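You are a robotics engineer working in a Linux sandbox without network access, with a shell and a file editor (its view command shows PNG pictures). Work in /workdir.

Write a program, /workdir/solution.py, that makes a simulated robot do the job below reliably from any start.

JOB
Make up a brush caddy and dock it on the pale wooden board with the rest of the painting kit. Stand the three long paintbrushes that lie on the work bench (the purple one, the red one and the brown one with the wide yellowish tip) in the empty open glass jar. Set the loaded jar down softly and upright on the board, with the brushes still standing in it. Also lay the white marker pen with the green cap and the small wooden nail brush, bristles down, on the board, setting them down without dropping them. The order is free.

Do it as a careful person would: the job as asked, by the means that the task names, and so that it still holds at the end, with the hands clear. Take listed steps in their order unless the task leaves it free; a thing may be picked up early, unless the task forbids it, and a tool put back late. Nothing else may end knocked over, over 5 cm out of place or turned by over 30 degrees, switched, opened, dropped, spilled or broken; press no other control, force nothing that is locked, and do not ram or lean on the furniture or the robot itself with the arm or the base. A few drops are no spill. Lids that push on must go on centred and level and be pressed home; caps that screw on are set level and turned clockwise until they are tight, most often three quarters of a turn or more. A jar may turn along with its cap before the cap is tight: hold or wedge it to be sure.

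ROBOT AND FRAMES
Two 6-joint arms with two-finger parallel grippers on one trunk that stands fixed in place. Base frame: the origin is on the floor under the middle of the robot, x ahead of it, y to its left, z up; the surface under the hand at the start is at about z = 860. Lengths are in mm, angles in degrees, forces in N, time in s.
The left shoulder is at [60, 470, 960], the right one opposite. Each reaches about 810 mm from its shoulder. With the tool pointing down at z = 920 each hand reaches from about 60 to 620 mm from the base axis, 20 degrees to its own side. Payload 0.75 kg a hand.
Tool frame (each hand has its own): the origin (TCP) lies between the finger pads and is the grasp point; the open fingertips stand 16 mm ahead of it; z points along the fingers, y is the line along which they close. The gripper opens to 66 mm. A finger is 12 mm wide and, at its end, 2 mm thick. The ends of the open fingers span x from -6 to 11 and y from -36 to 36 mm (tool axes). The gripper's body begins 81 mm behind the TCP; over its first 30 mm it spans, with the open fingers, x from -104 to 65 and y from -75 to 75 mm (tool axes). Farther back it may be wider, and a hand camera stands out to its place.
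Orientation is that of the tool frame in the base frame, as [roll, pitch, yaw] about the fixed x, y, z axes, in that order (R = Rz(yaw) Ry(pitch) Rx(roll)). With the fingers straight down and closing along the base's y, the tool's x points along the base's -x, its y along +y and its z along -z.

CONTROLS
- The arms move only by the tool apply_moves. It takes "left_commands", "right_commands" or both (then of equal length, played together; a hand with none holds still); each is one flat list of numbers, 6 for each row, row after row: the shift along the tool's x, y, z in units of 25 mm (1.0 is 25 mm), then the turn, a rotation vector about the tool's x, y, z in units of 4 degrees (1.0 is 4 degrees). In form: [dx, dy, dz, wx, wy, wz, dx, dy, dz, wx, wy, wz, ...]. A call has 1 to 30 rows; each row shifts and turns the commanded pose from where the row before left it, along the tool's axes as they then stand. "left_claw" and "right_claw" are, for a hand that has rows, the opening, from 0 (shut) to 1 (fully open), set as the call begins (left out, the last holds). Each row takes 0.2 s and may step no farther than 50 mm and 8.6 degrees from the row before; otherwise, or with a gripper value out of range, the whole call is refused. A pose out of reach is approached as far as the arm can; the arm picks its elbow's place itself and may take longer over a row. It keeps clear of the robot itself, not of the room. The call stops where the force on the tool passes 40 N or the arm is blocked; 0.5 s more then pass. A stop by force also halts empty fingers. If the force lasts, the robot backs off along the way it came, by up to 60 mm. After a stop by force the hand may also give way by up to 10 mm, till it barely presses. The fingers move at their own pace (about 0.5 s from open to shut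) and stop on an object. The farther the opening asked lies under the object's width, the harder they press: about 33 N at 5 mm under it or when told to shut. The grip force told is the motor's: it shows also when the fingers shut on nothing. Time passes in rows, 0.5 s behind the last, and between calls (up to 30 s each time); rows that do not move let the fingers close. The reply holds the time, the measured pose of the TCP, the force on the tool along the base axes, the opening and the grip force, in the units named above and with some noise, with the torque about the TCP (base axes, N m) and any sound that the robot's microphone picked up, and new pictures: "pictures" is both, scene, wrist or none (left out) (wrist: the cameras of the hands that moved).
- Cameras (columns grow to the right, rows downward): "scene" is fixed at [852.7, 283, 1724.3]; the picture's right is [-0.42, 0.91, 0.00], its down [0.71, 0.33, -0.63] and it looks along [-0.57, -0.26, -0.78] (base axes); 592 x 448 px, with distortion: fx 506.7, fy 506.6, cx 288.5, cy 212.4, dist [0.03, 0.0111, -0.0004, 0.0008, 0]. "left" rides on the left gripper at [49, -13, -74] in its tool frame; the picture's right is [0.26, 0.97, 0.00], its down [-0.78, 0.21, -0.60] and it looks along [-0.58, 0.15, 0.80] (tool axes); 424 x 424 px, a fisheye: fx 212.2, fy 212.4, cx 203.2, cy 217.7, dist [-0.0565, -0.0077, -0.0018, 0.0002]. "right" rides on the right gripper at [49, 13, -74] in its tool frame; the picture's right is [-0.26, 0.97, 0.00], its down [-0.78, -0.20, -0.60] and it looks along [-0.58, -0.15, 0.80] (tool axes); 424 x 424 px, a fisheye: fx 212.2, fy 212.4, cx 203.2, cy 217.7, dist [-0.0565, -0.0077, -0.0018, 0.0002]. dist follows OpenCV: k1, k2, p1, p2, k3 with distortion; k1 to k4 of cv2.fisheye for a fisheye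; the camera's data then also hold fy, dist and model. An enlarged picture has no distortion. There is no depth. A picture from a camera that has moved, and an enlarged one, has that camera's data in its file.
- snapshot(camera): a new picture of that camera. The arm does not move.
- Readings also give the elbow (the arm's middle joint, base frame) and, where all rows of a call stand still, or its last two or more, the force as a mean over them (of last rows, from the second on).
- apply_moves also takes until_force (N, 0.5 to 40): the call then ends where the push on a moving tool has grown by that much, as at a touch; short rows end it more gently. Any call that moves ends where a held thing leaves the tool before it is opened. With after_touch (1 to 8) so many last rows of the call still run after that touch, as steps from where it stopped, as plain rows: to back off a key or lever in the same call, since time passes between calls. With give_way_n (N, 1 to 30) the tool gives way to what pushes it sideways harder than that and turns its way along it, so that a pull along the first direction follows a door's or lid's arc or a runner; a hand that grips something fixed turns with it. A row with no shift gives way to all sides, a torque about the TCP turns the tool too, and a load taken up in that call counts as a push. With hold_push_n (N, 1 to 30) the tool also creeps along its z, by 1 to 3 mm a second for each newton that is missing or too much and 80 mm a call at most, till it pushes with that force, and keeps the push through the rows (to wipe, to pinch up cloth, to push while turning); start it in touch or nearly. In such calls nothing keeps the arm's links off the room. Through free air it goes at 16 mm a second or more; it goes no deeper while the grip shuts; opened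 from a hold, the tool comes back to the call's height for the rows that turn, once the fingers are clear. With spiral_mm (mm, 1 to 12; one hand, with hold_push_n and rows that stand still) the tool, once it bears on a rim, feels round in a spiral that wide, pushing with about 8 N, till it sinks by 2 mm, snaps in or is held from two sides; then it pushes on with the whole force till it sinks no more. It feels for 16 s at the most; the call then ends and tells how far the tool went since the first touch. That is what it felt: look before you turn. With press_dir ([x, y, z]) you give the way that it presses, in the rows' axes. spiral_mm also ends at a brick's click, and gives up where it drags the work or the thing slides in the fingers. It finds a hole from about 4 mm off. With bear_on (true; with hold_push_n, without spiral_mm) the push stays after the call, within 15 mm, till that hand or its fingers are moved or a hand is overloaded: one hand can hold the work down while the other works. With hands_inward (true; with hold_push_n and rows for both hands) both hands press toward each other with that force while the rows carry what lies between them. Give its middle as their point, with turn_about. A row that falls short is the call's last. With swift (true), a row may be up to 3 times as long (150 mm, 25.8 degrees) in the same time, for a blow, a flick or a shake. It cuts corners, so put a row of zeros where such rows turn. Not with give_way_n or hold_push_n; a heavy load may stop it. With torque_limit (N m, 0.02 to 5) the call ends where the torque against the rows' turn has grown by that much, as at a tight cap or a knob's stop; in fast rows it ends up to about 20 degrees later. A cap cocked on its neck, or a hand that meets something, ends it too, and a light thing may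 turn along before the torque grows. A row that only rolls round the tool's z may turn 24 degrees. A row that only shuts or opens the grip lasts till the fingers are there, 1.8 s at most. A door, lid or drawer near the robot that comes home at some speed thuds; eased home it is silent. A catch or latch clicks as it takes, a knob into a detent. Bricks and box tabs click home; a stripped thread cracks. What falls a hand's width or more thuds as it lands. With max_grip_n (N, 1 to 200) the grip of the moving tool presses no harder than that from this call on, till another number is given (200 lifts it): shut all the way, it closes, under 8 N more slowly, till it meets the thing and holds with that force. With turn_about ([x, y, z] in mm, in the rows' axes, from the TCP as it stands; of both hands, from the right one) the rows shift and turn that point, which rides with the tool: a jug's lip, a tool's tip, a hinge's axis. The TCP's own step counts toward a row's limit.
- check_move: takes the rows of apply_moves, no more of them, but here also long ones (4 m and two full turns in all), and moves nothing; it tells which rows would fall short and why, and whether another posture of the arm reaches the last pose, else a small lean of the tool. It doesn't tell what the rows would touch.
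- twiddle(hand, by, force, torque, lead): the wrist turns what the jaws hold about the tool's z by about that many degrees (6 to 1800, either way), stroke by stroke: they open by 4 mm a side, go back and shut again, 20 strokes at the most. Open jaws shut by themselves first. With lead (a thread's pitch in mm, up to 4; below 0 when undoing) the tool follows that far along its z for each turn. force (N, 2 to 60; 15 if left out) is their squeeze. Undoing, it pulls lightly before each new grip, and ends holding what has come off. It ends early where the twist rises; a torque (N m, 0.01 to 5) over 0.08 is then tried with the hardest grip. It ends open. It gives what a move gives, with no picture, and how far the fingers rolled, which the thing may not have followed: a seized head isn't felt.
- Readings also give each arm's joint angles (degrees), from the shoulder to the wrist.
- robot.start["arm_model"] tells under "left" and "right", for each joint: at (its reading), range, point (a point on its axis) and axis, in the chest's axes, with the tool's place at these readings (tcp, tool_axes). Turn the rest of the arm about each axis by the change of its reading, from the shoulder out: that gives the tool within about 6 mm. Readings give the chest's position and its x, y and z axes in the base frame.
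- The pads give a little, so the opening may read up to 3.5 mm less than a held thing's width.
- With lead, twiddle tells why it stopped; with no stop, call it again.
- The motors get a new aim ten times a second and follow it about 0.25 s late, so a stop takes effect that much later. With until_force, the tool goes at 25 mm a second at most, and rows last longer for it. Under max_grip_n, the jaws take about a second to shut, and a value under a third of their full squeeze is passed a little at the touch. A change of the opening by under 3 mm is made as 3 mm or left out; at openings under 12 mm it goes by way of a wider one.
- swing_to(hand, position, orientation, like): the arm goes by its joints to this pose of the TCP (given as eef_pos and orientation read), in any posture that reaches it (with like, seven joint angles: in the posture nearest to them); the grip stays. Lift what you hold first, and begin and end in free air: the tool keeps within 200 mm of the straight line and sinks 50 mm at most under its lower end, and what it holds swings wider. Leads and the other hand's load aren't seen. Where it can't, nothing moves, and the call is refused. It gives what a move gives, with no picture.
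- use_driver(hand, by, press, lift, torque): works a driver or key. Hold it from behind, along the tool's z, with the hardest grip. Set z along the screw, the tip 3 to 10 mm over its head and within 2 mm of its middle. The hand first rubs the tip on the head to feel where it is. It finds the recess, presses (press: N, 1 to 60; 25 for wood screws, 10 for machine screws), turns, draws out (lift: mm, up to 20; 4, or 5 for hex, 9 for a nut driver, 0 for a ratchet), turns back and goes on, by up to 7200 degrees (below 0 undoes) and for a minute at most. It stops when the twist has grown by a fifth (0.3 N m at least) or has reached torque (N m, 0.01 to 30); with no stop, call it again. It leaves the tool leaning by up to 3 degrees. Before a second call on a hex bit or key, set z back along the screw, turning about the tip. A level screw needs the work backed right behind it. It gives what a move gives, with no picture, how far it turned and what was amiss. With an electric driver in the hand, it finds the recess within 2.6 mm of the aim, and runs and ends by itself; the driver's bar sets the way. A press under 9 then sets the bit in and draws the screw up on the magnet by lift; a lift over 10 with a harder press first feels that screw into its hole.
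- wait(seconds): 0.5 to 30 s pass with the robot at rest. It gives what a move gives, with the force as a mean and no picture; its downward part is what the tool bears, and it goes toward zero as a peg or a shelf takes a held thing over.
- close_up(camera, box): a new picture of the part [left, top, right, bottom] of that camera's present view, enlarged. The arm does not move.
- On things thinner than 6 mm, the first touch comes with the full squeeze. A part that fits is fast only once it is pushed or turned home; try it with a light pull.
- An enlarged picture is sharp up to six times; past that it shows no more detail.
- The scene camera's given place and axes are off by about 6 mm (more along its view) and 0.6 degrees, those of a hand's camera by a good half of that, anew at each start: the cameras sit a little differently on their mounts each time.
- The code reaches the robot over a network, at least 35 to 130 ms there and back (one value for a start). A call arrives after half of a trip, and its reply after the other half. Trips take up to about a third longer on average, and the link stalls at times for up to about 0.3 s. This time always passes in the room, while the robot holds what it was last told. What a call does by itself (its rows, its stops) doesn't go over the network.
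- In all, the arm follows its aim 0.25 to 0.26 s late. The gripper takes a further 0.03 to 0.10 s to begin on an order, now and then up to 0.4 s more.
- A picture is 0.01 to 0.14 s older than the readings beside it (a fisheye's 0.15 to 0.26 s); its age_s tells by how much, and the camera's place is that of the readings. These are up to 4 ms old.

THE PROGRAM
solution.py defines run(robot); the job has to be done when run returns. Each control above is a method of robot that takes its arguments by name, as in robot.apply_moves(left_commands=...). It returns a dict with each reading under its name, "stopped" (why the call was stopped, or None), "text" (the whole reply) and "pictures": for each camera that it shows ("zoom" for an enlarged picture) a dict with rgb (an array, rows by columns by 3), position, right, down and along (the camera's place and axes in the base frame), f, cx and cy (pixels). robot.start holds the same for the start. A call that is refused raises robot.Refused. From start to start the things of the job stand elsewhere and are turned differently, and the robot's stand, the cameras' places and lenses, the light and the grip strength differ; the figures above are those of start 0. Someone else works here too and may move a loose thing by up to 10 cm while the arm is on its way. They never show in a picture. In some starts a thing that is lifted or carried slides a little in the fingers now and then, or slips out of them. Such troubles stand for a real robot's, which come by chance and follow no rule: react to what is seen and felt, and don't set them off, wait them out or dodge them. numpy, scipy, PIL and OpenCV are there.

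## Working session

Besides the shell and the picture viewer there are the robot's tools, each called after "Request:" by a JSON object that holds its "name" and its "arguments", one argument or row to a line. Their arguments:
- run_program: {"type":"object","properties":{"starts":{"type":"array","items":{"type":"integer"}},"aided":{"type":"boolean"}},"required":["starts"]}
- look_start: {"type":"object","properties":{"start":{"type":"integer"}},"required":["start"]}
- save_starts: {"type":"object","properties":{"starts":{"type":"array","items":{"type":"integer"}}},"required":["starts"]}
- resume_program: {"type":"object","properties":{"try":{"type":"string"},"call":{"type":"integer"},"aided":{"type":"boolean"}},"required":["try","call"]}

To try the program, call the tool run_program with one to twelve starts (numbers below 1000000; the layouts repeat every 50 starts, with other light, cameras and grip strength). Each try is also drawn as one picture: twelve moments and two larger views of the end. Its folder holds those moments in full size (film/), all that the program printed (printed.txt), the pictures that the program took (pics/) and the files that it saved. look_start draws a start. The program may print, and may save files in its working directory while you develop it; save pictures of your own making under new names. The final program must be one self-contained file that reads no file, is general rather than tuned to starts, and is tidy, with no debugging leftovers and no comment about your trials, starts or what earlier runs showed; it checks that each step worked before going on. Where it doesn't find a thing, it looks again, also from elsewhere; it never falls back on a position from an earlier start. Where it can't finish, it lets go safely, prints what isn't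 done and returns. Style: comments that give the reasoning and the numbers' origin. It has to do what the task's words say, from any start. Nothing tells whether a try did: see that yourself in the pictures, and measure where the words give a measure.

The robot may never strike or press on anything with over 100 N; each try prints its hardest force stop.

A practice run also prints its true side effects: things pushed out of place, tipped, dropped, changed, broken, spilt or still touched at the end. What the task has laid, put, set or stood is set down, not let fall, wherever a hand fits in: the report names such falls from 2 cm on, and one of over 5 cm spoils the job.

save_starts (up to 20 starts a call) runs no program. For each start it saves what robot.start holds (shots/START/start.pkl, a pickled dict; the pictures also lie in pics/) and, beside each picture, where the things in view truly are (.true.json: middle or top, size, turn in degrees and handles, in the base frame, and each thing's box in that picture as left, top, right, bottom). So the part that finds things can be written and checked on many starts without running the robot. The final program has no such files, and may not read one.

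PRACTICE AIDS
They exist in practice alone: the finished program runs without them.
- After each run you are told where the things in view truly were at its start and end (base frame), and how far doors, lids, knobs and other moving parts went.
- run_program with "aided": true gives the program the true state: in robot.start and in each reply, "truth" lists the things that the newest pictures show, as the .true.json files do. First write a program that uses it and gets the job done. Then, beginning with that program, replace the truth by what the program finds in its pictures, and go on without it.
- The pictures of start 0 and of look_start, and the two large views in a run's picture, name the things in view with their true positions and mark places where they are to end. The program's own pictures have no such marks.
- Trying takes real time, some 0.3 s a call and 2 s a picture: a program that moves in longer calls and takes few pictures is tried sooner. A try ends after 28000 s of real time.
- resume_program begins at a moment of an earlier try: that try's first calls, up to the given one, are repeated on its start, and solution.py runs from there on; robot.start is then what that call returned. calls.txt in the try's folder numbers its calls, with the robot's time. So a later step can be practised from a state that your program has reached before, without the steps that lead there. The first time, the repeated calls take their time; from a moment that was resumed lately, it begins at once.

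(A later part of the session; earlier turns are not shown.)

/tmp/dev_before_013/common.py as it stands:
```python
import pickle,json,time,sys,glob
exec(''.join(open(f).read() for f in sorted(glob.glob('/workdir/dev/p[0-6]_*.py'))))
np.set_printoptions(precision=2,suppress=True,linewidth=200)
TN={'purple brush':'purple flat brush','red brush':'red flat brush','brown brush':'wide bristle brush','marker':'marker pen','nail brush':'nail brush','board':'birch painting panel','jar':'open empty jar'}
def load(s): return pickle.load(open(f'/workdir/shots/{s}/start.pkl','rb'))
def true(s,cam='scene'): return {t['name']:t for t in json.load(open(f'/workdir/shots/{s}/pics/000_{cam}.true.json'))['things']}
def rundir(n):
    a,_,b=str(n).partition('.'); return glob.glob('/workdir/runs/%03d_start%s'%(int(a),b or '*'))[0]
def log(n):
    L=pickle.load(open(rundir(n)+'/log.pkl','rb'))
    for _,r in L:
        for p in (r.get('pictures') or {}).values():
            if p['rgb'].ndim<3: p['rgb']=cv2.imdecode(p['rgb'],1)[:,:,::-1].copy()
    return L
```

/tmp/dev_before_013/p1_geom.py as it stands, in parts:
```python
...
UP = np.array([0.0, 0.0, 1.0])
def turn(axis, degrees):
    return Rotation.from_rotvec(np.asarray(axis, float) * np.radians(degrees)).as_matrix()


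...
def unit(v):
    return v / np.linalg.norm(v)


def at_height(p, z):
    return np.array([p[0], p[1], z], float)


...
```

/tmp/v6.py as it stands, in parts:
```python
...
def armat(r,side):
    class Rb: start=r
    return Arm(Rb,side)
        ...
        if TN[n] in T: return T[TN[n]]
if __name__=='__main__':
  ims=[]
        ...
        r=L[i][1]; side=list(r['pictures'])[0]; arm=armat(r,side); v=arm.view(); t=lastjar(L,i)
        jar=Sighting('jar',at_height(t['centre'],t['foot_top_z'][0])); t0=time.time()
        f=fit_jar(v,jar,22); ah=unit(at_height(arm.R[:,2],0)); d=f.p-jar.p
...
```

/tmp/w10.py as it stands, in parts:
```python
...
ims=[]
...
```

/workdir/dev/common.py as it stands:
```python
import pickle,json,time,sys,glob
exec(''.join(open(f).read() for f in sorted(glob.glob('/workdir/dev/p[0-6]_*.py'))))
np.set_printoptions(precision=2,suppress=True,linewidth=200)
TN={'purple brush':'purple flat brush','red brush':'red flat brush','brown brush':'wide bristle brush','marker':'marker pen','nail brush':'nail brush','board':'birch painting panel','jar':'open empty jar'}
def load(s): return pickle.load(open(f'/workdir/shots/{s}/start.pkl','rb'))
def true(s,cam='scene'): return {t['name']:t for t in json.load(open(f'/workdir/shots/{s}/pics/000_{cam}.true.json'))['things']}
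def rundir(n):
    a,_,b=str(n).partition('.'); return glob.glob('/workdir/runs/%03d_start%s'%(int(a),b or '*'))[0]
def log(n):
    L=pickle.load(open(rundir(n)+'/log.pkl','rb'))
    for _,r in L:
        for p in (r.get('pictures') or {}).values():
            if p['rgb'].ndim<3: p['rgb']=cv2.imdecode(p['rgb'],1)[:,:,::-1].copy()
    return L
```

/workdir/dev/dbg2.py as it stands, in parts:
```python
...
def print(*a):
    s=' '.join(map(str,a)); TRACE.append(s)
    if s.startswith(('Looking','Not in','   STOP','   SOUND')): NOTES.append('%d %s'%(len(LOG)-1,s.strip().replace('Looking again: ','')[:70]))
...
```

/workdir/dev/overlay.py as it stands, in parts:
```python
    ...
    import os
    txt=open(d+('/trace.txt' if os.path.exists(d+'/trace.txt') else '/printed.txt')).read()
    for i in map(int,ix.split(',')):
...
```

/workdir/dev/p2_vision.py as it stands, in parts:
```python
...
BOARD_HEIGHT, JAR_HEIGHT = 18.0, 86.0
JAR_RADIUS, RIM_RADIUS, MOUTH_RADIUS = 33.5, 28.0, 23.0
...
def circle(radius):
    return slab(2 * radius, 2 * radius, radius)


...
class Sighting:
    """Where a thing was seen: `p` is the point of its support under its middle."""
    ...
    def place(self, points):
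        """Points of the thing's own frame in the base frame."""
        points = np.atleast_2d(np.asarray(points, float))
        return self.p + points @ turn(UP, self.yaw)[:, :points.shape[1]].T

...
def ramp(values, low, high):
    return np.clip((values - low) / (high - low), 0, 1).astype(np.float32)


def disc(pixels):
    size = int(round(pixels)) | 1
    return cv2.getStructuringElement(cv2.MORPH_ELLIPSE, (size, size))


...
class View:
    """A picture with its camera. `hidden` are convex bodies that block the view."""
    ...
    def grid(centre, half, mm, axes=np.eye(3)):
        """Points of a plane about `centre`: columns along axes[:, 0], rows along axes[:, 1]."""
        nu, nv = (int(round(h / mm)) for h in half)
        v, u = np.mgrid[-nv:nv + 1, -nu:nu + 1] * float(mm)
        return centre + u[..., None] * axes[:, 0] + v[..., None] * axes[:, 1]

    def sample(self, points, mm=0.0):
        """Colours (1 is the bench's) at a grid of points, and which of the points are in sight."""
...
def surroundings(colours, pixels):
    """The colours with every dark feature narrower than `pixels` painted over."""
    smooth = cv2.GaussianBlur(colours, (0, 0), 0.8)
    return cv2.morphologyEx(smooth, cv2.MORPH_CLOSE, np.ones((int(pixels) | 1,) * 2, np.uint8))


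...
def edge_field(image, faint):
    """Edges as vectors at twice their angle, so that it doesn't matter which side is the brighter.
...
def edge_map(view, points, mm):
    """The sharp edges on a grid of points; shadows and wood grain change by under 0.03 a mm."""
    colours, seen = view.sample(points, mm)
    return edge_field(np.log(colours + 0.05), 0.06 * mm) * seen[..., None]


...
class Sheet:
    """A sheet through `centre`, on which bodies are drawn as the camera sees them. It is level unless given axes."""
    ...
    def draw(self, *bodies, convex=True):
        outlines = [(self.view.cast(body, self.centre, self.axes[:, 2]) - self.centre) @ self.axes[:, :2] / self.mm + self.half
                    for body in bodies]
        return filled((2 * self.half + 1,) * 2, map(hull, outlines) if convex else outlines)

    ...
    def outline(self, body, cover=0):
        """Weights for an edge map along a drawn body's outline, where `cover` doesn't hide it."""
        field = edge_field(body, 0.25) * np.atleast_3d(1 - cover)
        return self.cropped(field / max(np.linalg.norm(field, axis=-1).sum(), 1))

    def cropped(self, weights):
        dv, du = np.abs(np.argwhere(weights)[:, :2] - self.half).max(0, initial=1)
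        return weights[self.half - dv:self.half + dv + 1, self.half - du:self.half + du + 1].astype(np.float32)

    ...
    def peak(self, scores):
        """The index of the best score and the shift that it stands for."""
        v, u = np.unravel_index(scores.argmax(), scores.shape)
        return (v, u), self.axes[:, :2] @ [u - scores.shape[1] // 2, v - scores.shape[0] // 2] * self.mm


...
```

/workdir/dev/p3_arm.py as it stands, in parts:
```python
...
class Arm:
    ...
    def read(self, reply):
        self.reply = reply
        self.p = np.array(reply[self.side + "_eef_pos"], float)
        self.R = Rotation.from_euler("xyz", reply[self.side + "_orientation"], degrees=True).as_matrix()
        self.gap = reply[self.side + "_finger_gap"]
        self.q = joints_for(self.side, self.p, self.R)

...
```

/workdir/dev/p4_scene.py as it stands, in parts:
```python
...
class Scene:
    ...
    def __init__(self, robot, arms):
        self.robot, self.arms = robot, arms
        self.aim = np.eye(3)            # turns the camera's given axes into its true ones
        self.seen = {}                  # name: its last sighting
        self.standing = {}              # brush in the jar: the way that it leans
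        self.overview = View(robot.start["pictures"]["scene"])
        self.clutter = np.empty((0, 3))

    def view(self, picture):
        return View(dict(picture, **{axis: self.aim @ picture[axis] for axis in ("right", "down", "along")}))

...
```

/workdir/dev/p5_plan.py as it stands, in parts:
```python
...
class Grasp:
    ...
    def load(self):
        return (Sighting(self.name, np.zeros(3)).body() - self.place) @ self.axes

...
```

View /workdir/view/a.png

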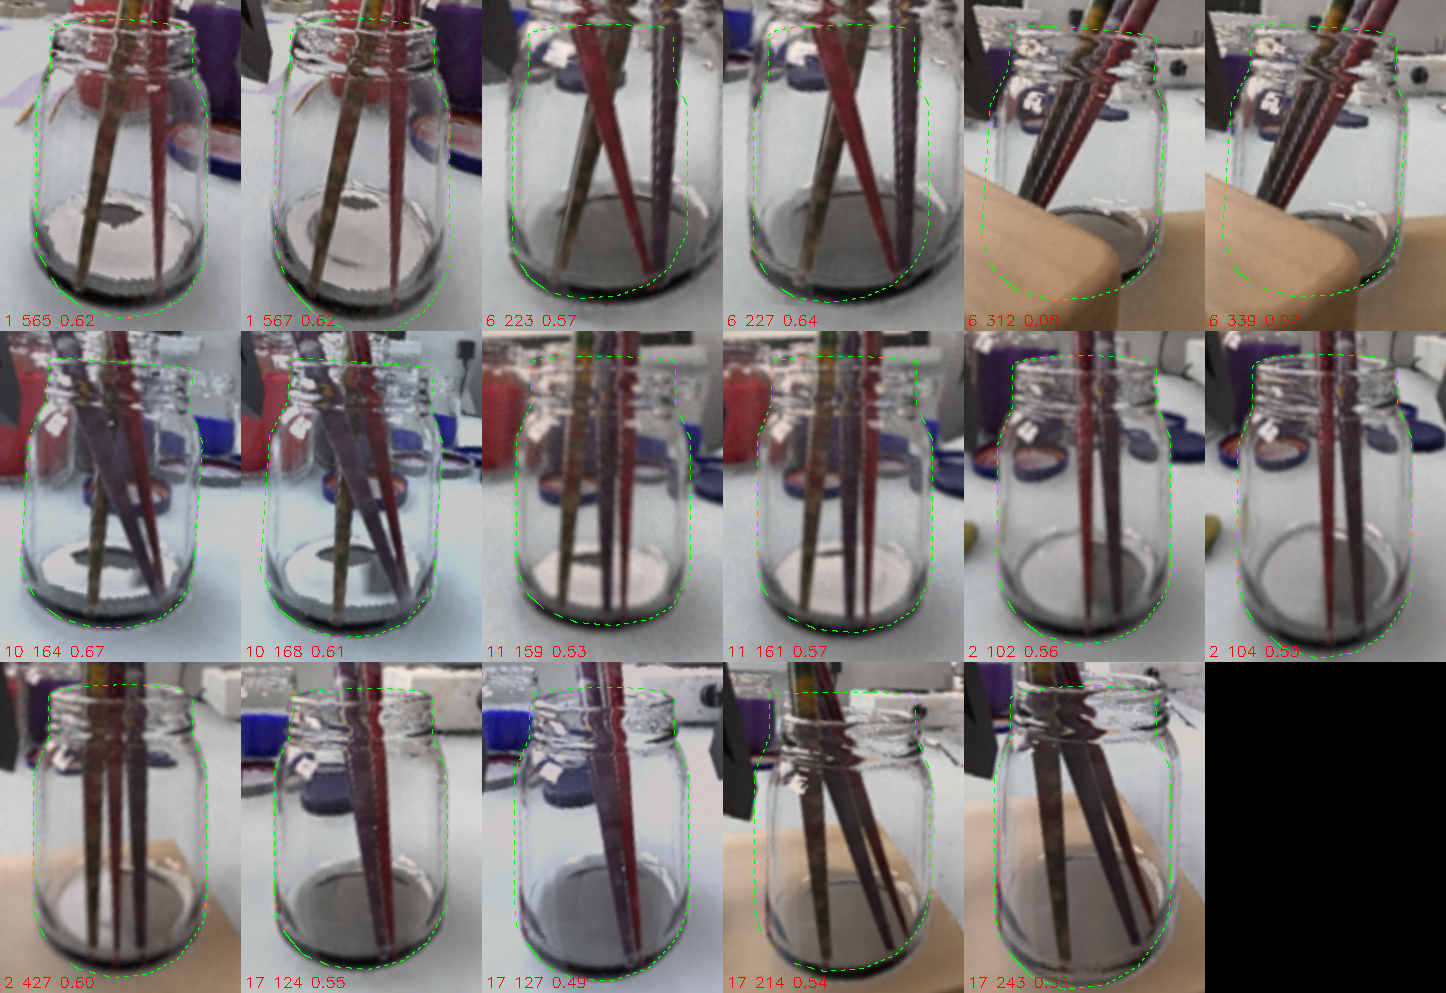

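```bash
cd /workdir; cat > /tmp/w11.py <<'E'
exec(open('/tmp/v6.py').read().split("if __name__")[0])
J=pickle.load(open('/tmp/jarcases.pkl','rb'))
def jar_bodies(foot):
    def rings(*layers):
        return np.vstack([Sighting("jar", foot + UP * z).place(circle(radius)) for radius, z in layers])
    return rings((RIM_RADIUS, JAR_HEIGHT - 1), (RIM_RADIUS, 66)), rings((RIM_RADIUS, 69), (33, 56), (33, 8), (29.5, 1))
REF={(1,565):(4,11,-13),(1,567):(3,10,-13),(6,223):(-8,-21,6),(6,227):(-8,-19,6),(6,312):(-5,-17,8),(6,339):(-5,-16,8),(10,164):(0,0,-1),(10,168):(-2,-1,0),(11,159):(-4,8,13),(11,161):(-4,7,13),(2,102):(-2,-2,-2),(2,104):(-2,-2,-2),(2,427):(-2,-2.6,-5),(17,124):(3,-7,2),(17,127):(2,-8,3),(17,214):(4,-10,3),(17,243):(4,-9,3)}
def terms(view, jar, reach=30):
    ahead = unit(at_height(jar.p - view.position, 0)); mm=1.0
    sheet = Sheet(view, jar.p + UP * 40, 120, mm, np.column_stack([np.cross(UP, ahead), UP, ahead]))
    P=View.grid(sheet.centre,(120+reach,)*2,mm,sheet.axes); colours,seen=view.sample(P,mm); lg=np.log(colours+0.05)
    dark=(ramp((colours/surroundings(colours,14/mm)).max(-1),0.85,0.55)*seen).astype(np.float32)
    E={f:edge_field(lg,f*mm)*seen[...,None] for f in (0.06,0.025)}
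    poses=list(product(np.arange(-20,21,2.5),(-4,0,4))); out={}
    for farther, roll in poses:
        bodies = [jar.p + ahead * farther + (body - UP * 80) @ turn(ahead, roll).T + UP * 80 for body in jar_bodies(np.zeros(3))]
        body=sheet.draw(*bodies); neck=sheet.draw(bodies[0])
        inner=cv2.erode(body,disc(6/mm)); band=cv2.dilate(body,disc(12/mm))&~cv2.dilate(body,disc(4/mm))
        foot=body&~sheet.draw(*(b+UP*3.5 for b in bodies))&sheet.draw(bodies[1][-40:])
        f=[edge_field(b,0.25) for b in (body,inner)]; f=[x/np.linalg.norm(x,axis=-1).sum() for x in f]
        def m(img,w):
            w=sheet.cropped(w); v,u=(np.array(img.shape[:2])-w.shape[:2])//2-reach
            return cv2.matchTemplate(np.ascontiguousarray(img[v:img.shape[0]-v,u:img.shape[1]-u],np.float32),w,cv2.TM_CCORR)
        for k,e in E.items():
            n=np.linalg.norm(e,axis=-1)
            for name,v in dict(outer=m(e,f[0]),inner=m(e,f[1]),band=m(n,band/band.sum()),neck=m(n,neck/neck.sum()),neckh=m(-e[...,0],neck/neck.sum())).items(): out.setdefault((name,k),[]).append(v)
        out.setdefault('foot',[]).append(m(dark,foot/foot.sum()))
    return {k:np.array(v,np.float16) for k,v in out.items()},poses,sheet
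D=[]
for s,i,side,r,t in J:
    arm=armat(r,side); v=arm.view(); jar=Sighting('jar',at_height(t['centre'],t['foot_top_z'][0])); T,poses,sh=terms(v,jar)
    ah=unit(at_height(arm.R[:,2],0)); ref=np.array(REF[s,i])@np.array([ah,np.cross(UP,ah),UP])
    D.append((T,ref@sh.axes))
pickle.dump((D,poses),open('/tmp/jarterms.pkl','wb'))
E
python3 /tmp/w11.py; cat > /tmp/w12.py <<'E'
import pickle,numpy as np
from itertools import product
np.set_printoptions(precision=1,suppress=True,linewidth=200)
D,poses=pickle.load(open('/tmp/jarterms.pkl','rb')); far=np.array([p[0] for p in poses])
D=[({k:v.astype(np.float32) for k,v in T.items()},r) for T,r in D]
res=[]
for k,wi,wb,wn,wh,wf in product((0.06,0.025),(0,0.5),(0,0.5),(0,0.4),(0,0.4),(0,0.3,0.6)):
    E=[];M=[];S0=[]
    for T,ref in D:
        S=T['outer',k]+wi*T['inner',k]-wb*T['band',k]+wn*T['neck',k]+wh*T['neckh',k]+wf*T['foot']
        p,v,u=np.unravel_index(S.argmax(),S.shape); est=np.array([u-30,v-30,far[p]]); E.append(np.linalg.norm((est-ref)*[1,1,0.6]))
        vv,uu=np.mgrid[-30:31,-30:31]; d=np.sqrt((uu-ref[0])**2+(vv-ref[1])**2+(0.6*(far[:,None,None]-ref[2]))**2)
        M.append((S[d<5].max()-S[d>8].max())/S.std()); S0.append(S.max())
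    res.append((np.mean(np.minimum(M,1)),k,wi,wb,wn,wh,wf,np.array(E),np.array(M),np.array(S0)))
res.sort(key=lambda r:-r[0])
for r in res[:8]: print('%.2f'%r[0],r[1:7],r[7].round(),'minmargin %.2f'%r[8].min())
print(res[0][8],(res[0][9]*100).round())
E
python3 /tmp/w12.py
```

```text
0.63 (0.025, 0, 0.5, 0, 0.4, 0.3) [ 7.  1.  2. 33.  3.  3.  2.  2.  1.  1.  2.  1.  2.  2.  2.  8.  7.] minmargin -0.60
0.62 (0.025, 0, 0.5, 0.4, 0.4, 0.3) [ 7.  1.  2. 33.  3.  3.  2.  2.  1.  1.  2.  1.  2.  2.  2.  8.  7.] minmargin -0.46
0.62 (0.06, 0, 0.5, 0, 0.4, 0.3) [ 7.  1.  2. 33.  3.  3.  2.  2.  1.  1.  2.  1.  2.  2.  2.  8.  8.] minmargin -0.64
0.62 (0.06, 0, 0.5, 0, 0, 0.3) [ 7.  1.  2. 30.  3.  3.  2.  2.  1.  1.  2.  1.  2.  2.  2.  8.  8.] minmargin -0.97
0.61 (0.025, 0, 0.5, 0, 0, 0.3) [ 7.  2.  2. 30.  3.  3.  2.  2.  1.  2.  2.  1.  2.  2.  2.  8.  7.] minmargin -0.86
0.60 (0.06, 0, 0.5, 0.4, 0.4, 0.3) [ 7.  1.  2. 33.  3.  3.  2.  2.  1.  1.  2.  1.  2.  2.  2.  8.  8.] minmargin -0.52
0.60 (0.025, 0, 0.5, 0.4, 0, 0.3) [ 7.  2.  2. 30.  3.  3.  2.  2.  1.  2.  2.  1.  2.  2.  2.  8.  7.] minmargin -0.65
0.58 (0.06, 0, 0.5, 0, 0.4, 0.6) [ 7.  1.  2. 33.  3.  3.  2.  2.  1.  1.  2.  1.  2.  1.  1.  8.  8.] minmargin -0.67
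[ 0.1  1.1  0.3 -0.6  1.5  0.8  1.4  1.2  0.7  1.3  0.7  0.6  1.   0.8  0.9  0.2  0.1] [43. 50. 28. 31.  8.  6. 37. 36. 34. 40. 37. 34. 43. 34. 36. 41. 29.]
```

```bash
cd /workdir; cat > /tmp/w13.py <<'E'
src=open('/tmp/w11.py').read().split("D=[]")[0]; exec(src)
D,poses=pickle.load(open('/tmp/jarterms.pkl','rb')); far=np.array([p[0] for p in poses]); ims=[]
for (s,i,side,r,t),(T,ref) in zip(J,D):
    if (s,i) not in ((1,565),(6,227),(17,214),(17,243),(6,223),(10,164)): continue
    T={k:v.astype(np.float32) for k,v in T.items()}; k=0.025
    S=T['outer',k]-0.5*T['band',k]+0.4*T['neckh',k]+0.3*T['foot']; p,v_,u=np.unravel_index(S.argmax(),S.shape); est=np.array([u-30,v_-30,far[p]])
    print(s,i,est,ref,poses[p],[(kk,round(float(T[kk][p,v_,u]),2)) for kk in (('outer',k),('band',k),('neckh',k),'foot')])
    arm=armat(r,side); v=arm.view(); jar=Sighting('jar',at_height(t['centre'],t['foot_top_z'][0]))
    ahead=unit(at_height(jar.p-v.position,0)); ax=np.column_stack([np.cross(UP,ahead),UP,ahead]); c0=jar.p+ax@ref+UP*32
    c,seen=v.sample(View.grid(c0,(60,70),0.25,ax)); im=np.clip(c*200,0,255).astype(np.uint8)[:,:,::-1].copy(); sh=Sheet(v,c0,100,0.25,ax)
    for e,col in ((ref,(0,255,0)),(est,(0,0,255))):
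        b=sh.draw(*jar_bodies(jar.p+ax@e))[400-280:400+281,400-240:400+241]
        im[(cv2.dilate(b,np.ones((3,3)))>b)&((np.indices(b.shape).sum(0)//5)%2==0)]=col
    ims.append(im[::-1].copy())
sheet(ims,3)
E
python3 /tmp/w13.py
```

```text
1 565 [10.  -7.  -2.5] [ 10.77 -13.     4.59] (np.float64(-2.5), 0) [(('outer', 0.025), 0.48), (('band', 0.025), 0.59), (('neckh', 0.025), -0.05), ('foot', 0.85)]
6 223 [-21.   5. -10.] [-19.61   6.   -10.97] (np.float64(-10.0), 0) [(('outer', 0.025), 0.46), (('band', 0.025), 0.66), (('neckh', 0.025), -0.18), ('foot', 0.71)]
6 227 [-28. -19.  20.] [-16.9   6.  -11.8] (np.float64(20.0), 0) [(('outer', 0.025), 0.5), (('band', 0.025), 0.66), (('neckh', 0.025), -0.18), ('foot', 0.71)]
10 164 [ 0.  -1.  -2.5] [ 0. -1.  0.] (np.float64(-2.5), -4) [(('outer', 0.025), 0.5), (('band', 0.025), 0.67), (('neckh', 0.025), -0.17), ('foot', 0.88)]
17 214 [-12.  -3.  10.] [-10.37   3.     2.91] (np.float64(10.0), 0) [(('outer', 0.025), 0.49), (('band', 0.025), 0.65), (('neckh', 0.025), 0.02), ('foot', 0.81)]
17 243 [-9.   9.  -2.5] [-9.4   3.    2.92] (np.float64(-2.5), 0) [(('outer', 0.025), 0.45), (('band', 0.025), 0.44), (('neckh', 0.025), 0.05), ('foot', 0.13)]
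```

View /workdir/view/a.png

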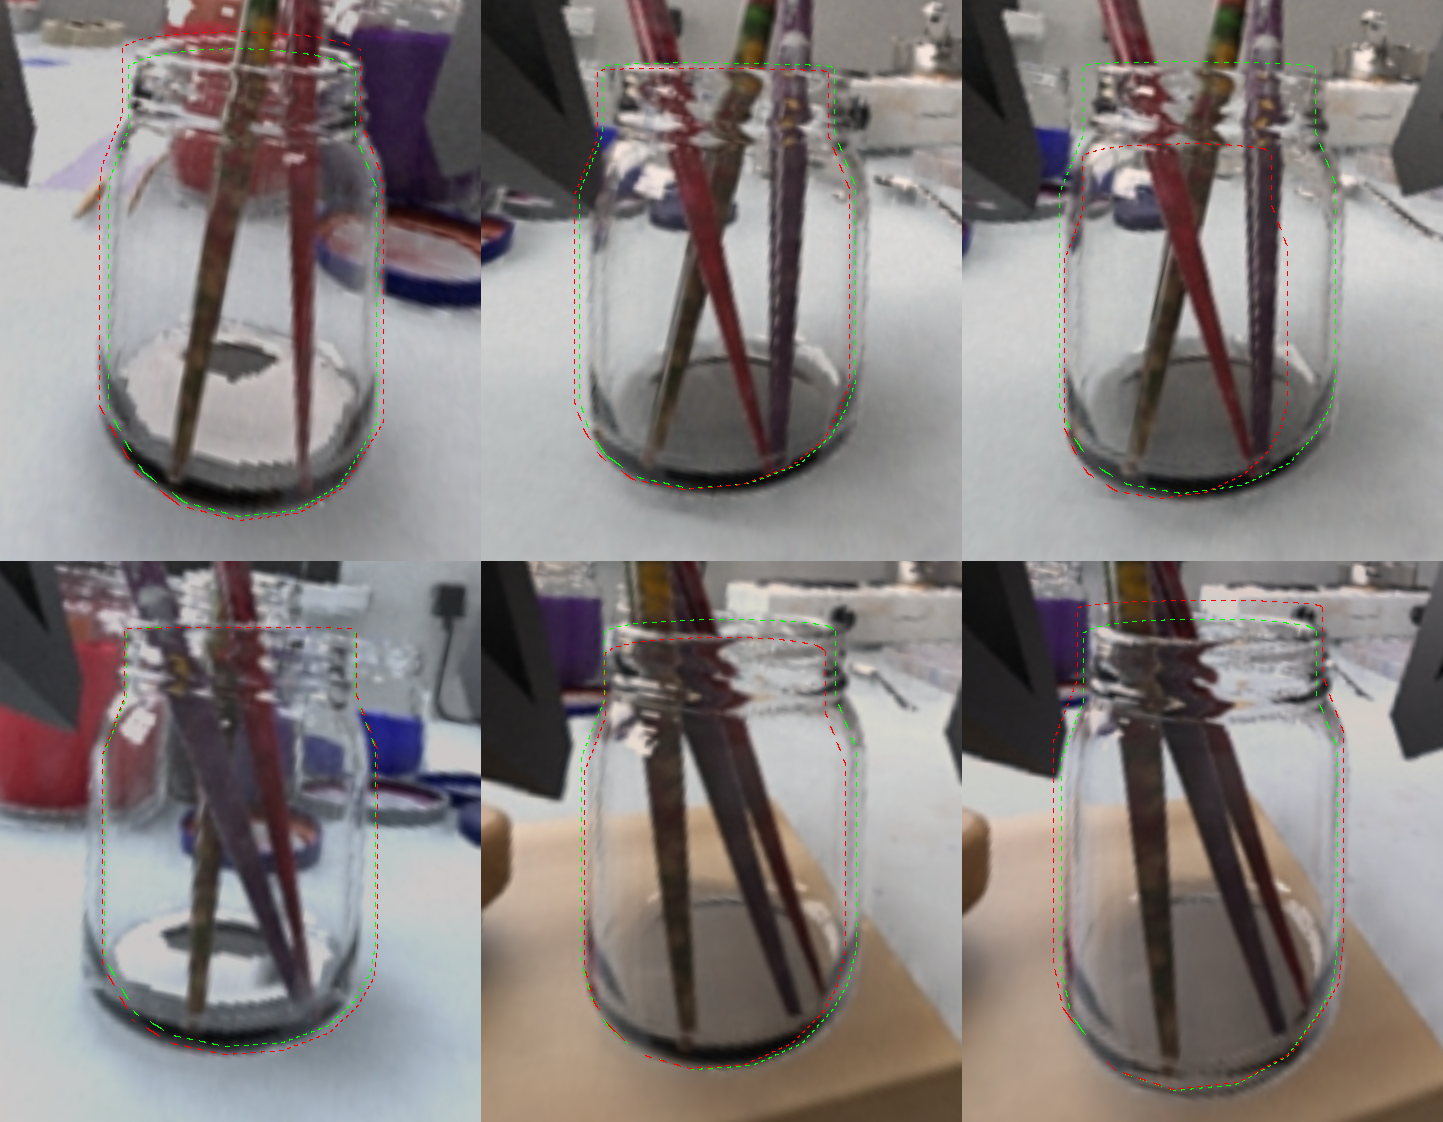

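```bash
cd /workdir; cat > /tmp/w14.py <<'E'
exec(open('/tmp/w11.py').read().split("def terms")[0])
import re
def fit_jar(view, jar, ray, reach):
    ahead = unit(at_height(jar.p - view.position, 0))
    sheet = Sheet(view, jar.p + UP * 40, 120, 0.8, np.column_stack([np.cross(UP, ahead), UP, ahead]))
    poses = list(product(np.arange(-26, 27, 2), (-4, 0, 4)))
    stencils = [sheet.outline(sheet.draw(*(jar.p + ray * along + (body - UP * 80) @ turn(ahead, roll).T + UP * 80
                                           for body in jar_bodies(np.zeros(3))))) for along, roll in poses]
    scores, which = sheet.scores(stencils, reach, lambda points: edge_map(view, points, sheet.mm))
    at, shift = sheet.peak(scores)
    return Sighting("jar", jar.p + ray * poses[which[at]][0] + shift, 0, scores[at])
for s,i,side,r,t in J:
    txt=open(rundir('14.%d'%s)+'/trace.txt').read()
    ms=[m for m in re.finditer(r'^ +(\d+) fit_rim -> <jar \[(.*?)\].*\n +\d+ fit_fingers -> \[(.*?)\] (\S+)',txt,re.M)]
    m=min(ms,key=lambda m:abs(int(m.group(1))-i)); p=np.array(m.group(2).split(),float)-np.array(m.group(3).split(),float)
    cam=pickle.load(open(rundir('14.%d'%s)+'/log.pkl','rb'))[0][1]['pictures']['scene']['position']
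    arm=armat(r,side); v=arm.view(); jar=Sighting('jar',at_height(t['centre'],t['foot_top_z'][0])); ah=unit(at_height(arm.R[:,2],0)); A=np.array([ah,np.cross(UP,ah),UP])
    ray=unit(p+UP*75-cam); t0=time.time()
    out=[fit_jar(v,Sighting('jar',p),ray,k) for k in (3,5,8)]
    print(s,i,m.group(4),'scene',np.round(A@(p-jar.p)-REF[s,i]),*['%s %.2f'%(np.round(A@(f.p-jar.p)-REF[s,i]),f.score) for f in out],'%.1fs'%(time.time()-t0))
E
python3 /tmp/w14.py
```

```text
1 565 0.74 scene [-3.  5. 13.] [-2. -0.  5.] 0.43 [-2. -0.  5.] 0.44 [-2.  2.  5.] 0.45 2.9s
1 567 0.74 scene [-1.  6. 13.] [-1.  2.  6.] 0.42 [-1.  2.  6.] 0.45 [-1.  2.  5.] 0.47 2.9s
6 223 0.71 scene [-5.  2. -6.] [-1.  3. -2.] 0.46 [ 0.  3. -3.] 0.47 [ 0.  3. -3.] 0.47 2.9s
6 227 0.71 scene [-5.  0. -6.] [-1.  1. -2.] 0.41 [ 0.  1. -3.] 0.42 [ 0.  1. -3.] 0.42 2.9s
6 312 0.26 scene [-6. -1. -8.] [-2.  4. -2.] 0.32 [-2.  4. -2.] 0.32 [-2.  4. -2.] 0.32 2.9s
6 339 0.28 scene [-7. -3. -8.] [-4.  3. -2.] 0.29 [-4.  3. -2.] 0.29 [-4.  3. -2.] 0.29 2.9s
10 164 0.66 scene [-6. -3.  1.] [-4. -1.  1.] 0.48 [-4. -1. -0.] 0.49 [-3. -1. -0.] 0.49 2.8s
10 168 0.66 scene [-4. -2.  0.] [-3.  0. -0.] 0.44 [-2.  0. -1.] 0.45 [-2.  0. -1.] 0.45 2.1s
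11 159 0.91 scene [ -1.  -3. -13.] [ 1. -1. -3.] 0.44 [ 1. -1. -3.] 0.45 [ 0. -0. -2.] 0.47 2.6s
11 161 0.91 scene [ -1.  -2. -13.] [ 1. -1. -4.] 0.50 [ 1. -1. -4.] 0.50 [ 0. -1. -3.] 0.51 2.5s
2 102 0.74 scene [1. 2. 2.] [-2.  0. -1.] 0.51 [-2.  0. -1.] 0.51 [-2.  0. -1.] 0.51 1.9s
2 104 0.74 scene [1. 2. 2.] [-2.  0.  0.] 0.53 [-2.  0.  0.] 0.53 [-2.  0.  0.] 0.53 2.5s
2 427 0.18 scene [19. 12.  5.] [  9.   7. -11.] 0.35 [  8.   5. -11.] 0.36 [ 9.  3. -8.] 0.42 2.3s
17 124 0.91 scene [-4. -1. -2.] [-2. -0. -1.] 0.46 [-2. -0. -1.] 0.46 [-2. -0. -1.] 0.46 2.6s
17 127 0.91 scene [-3. -0. -3.] [-3.  1.  0.] 0.43 [-3.  1.  0.] 0.43 [-3.  1.  0.] 0.43 1.8s
17 214 0.44 scene [ 7.  8. -3.] [ 7.  6. -6.] 0.42 [ 7.  6. -7.] 0.42 [ 7.  6. -7.] 0.42 1.9s
17 243 0.46 scene [ 7.  7. -3.] [ 4.  4. -8.] 0.44 [ 4.  4. -8.] 0.44 [ 4.  4. -8.] 0.44 2.1s
```

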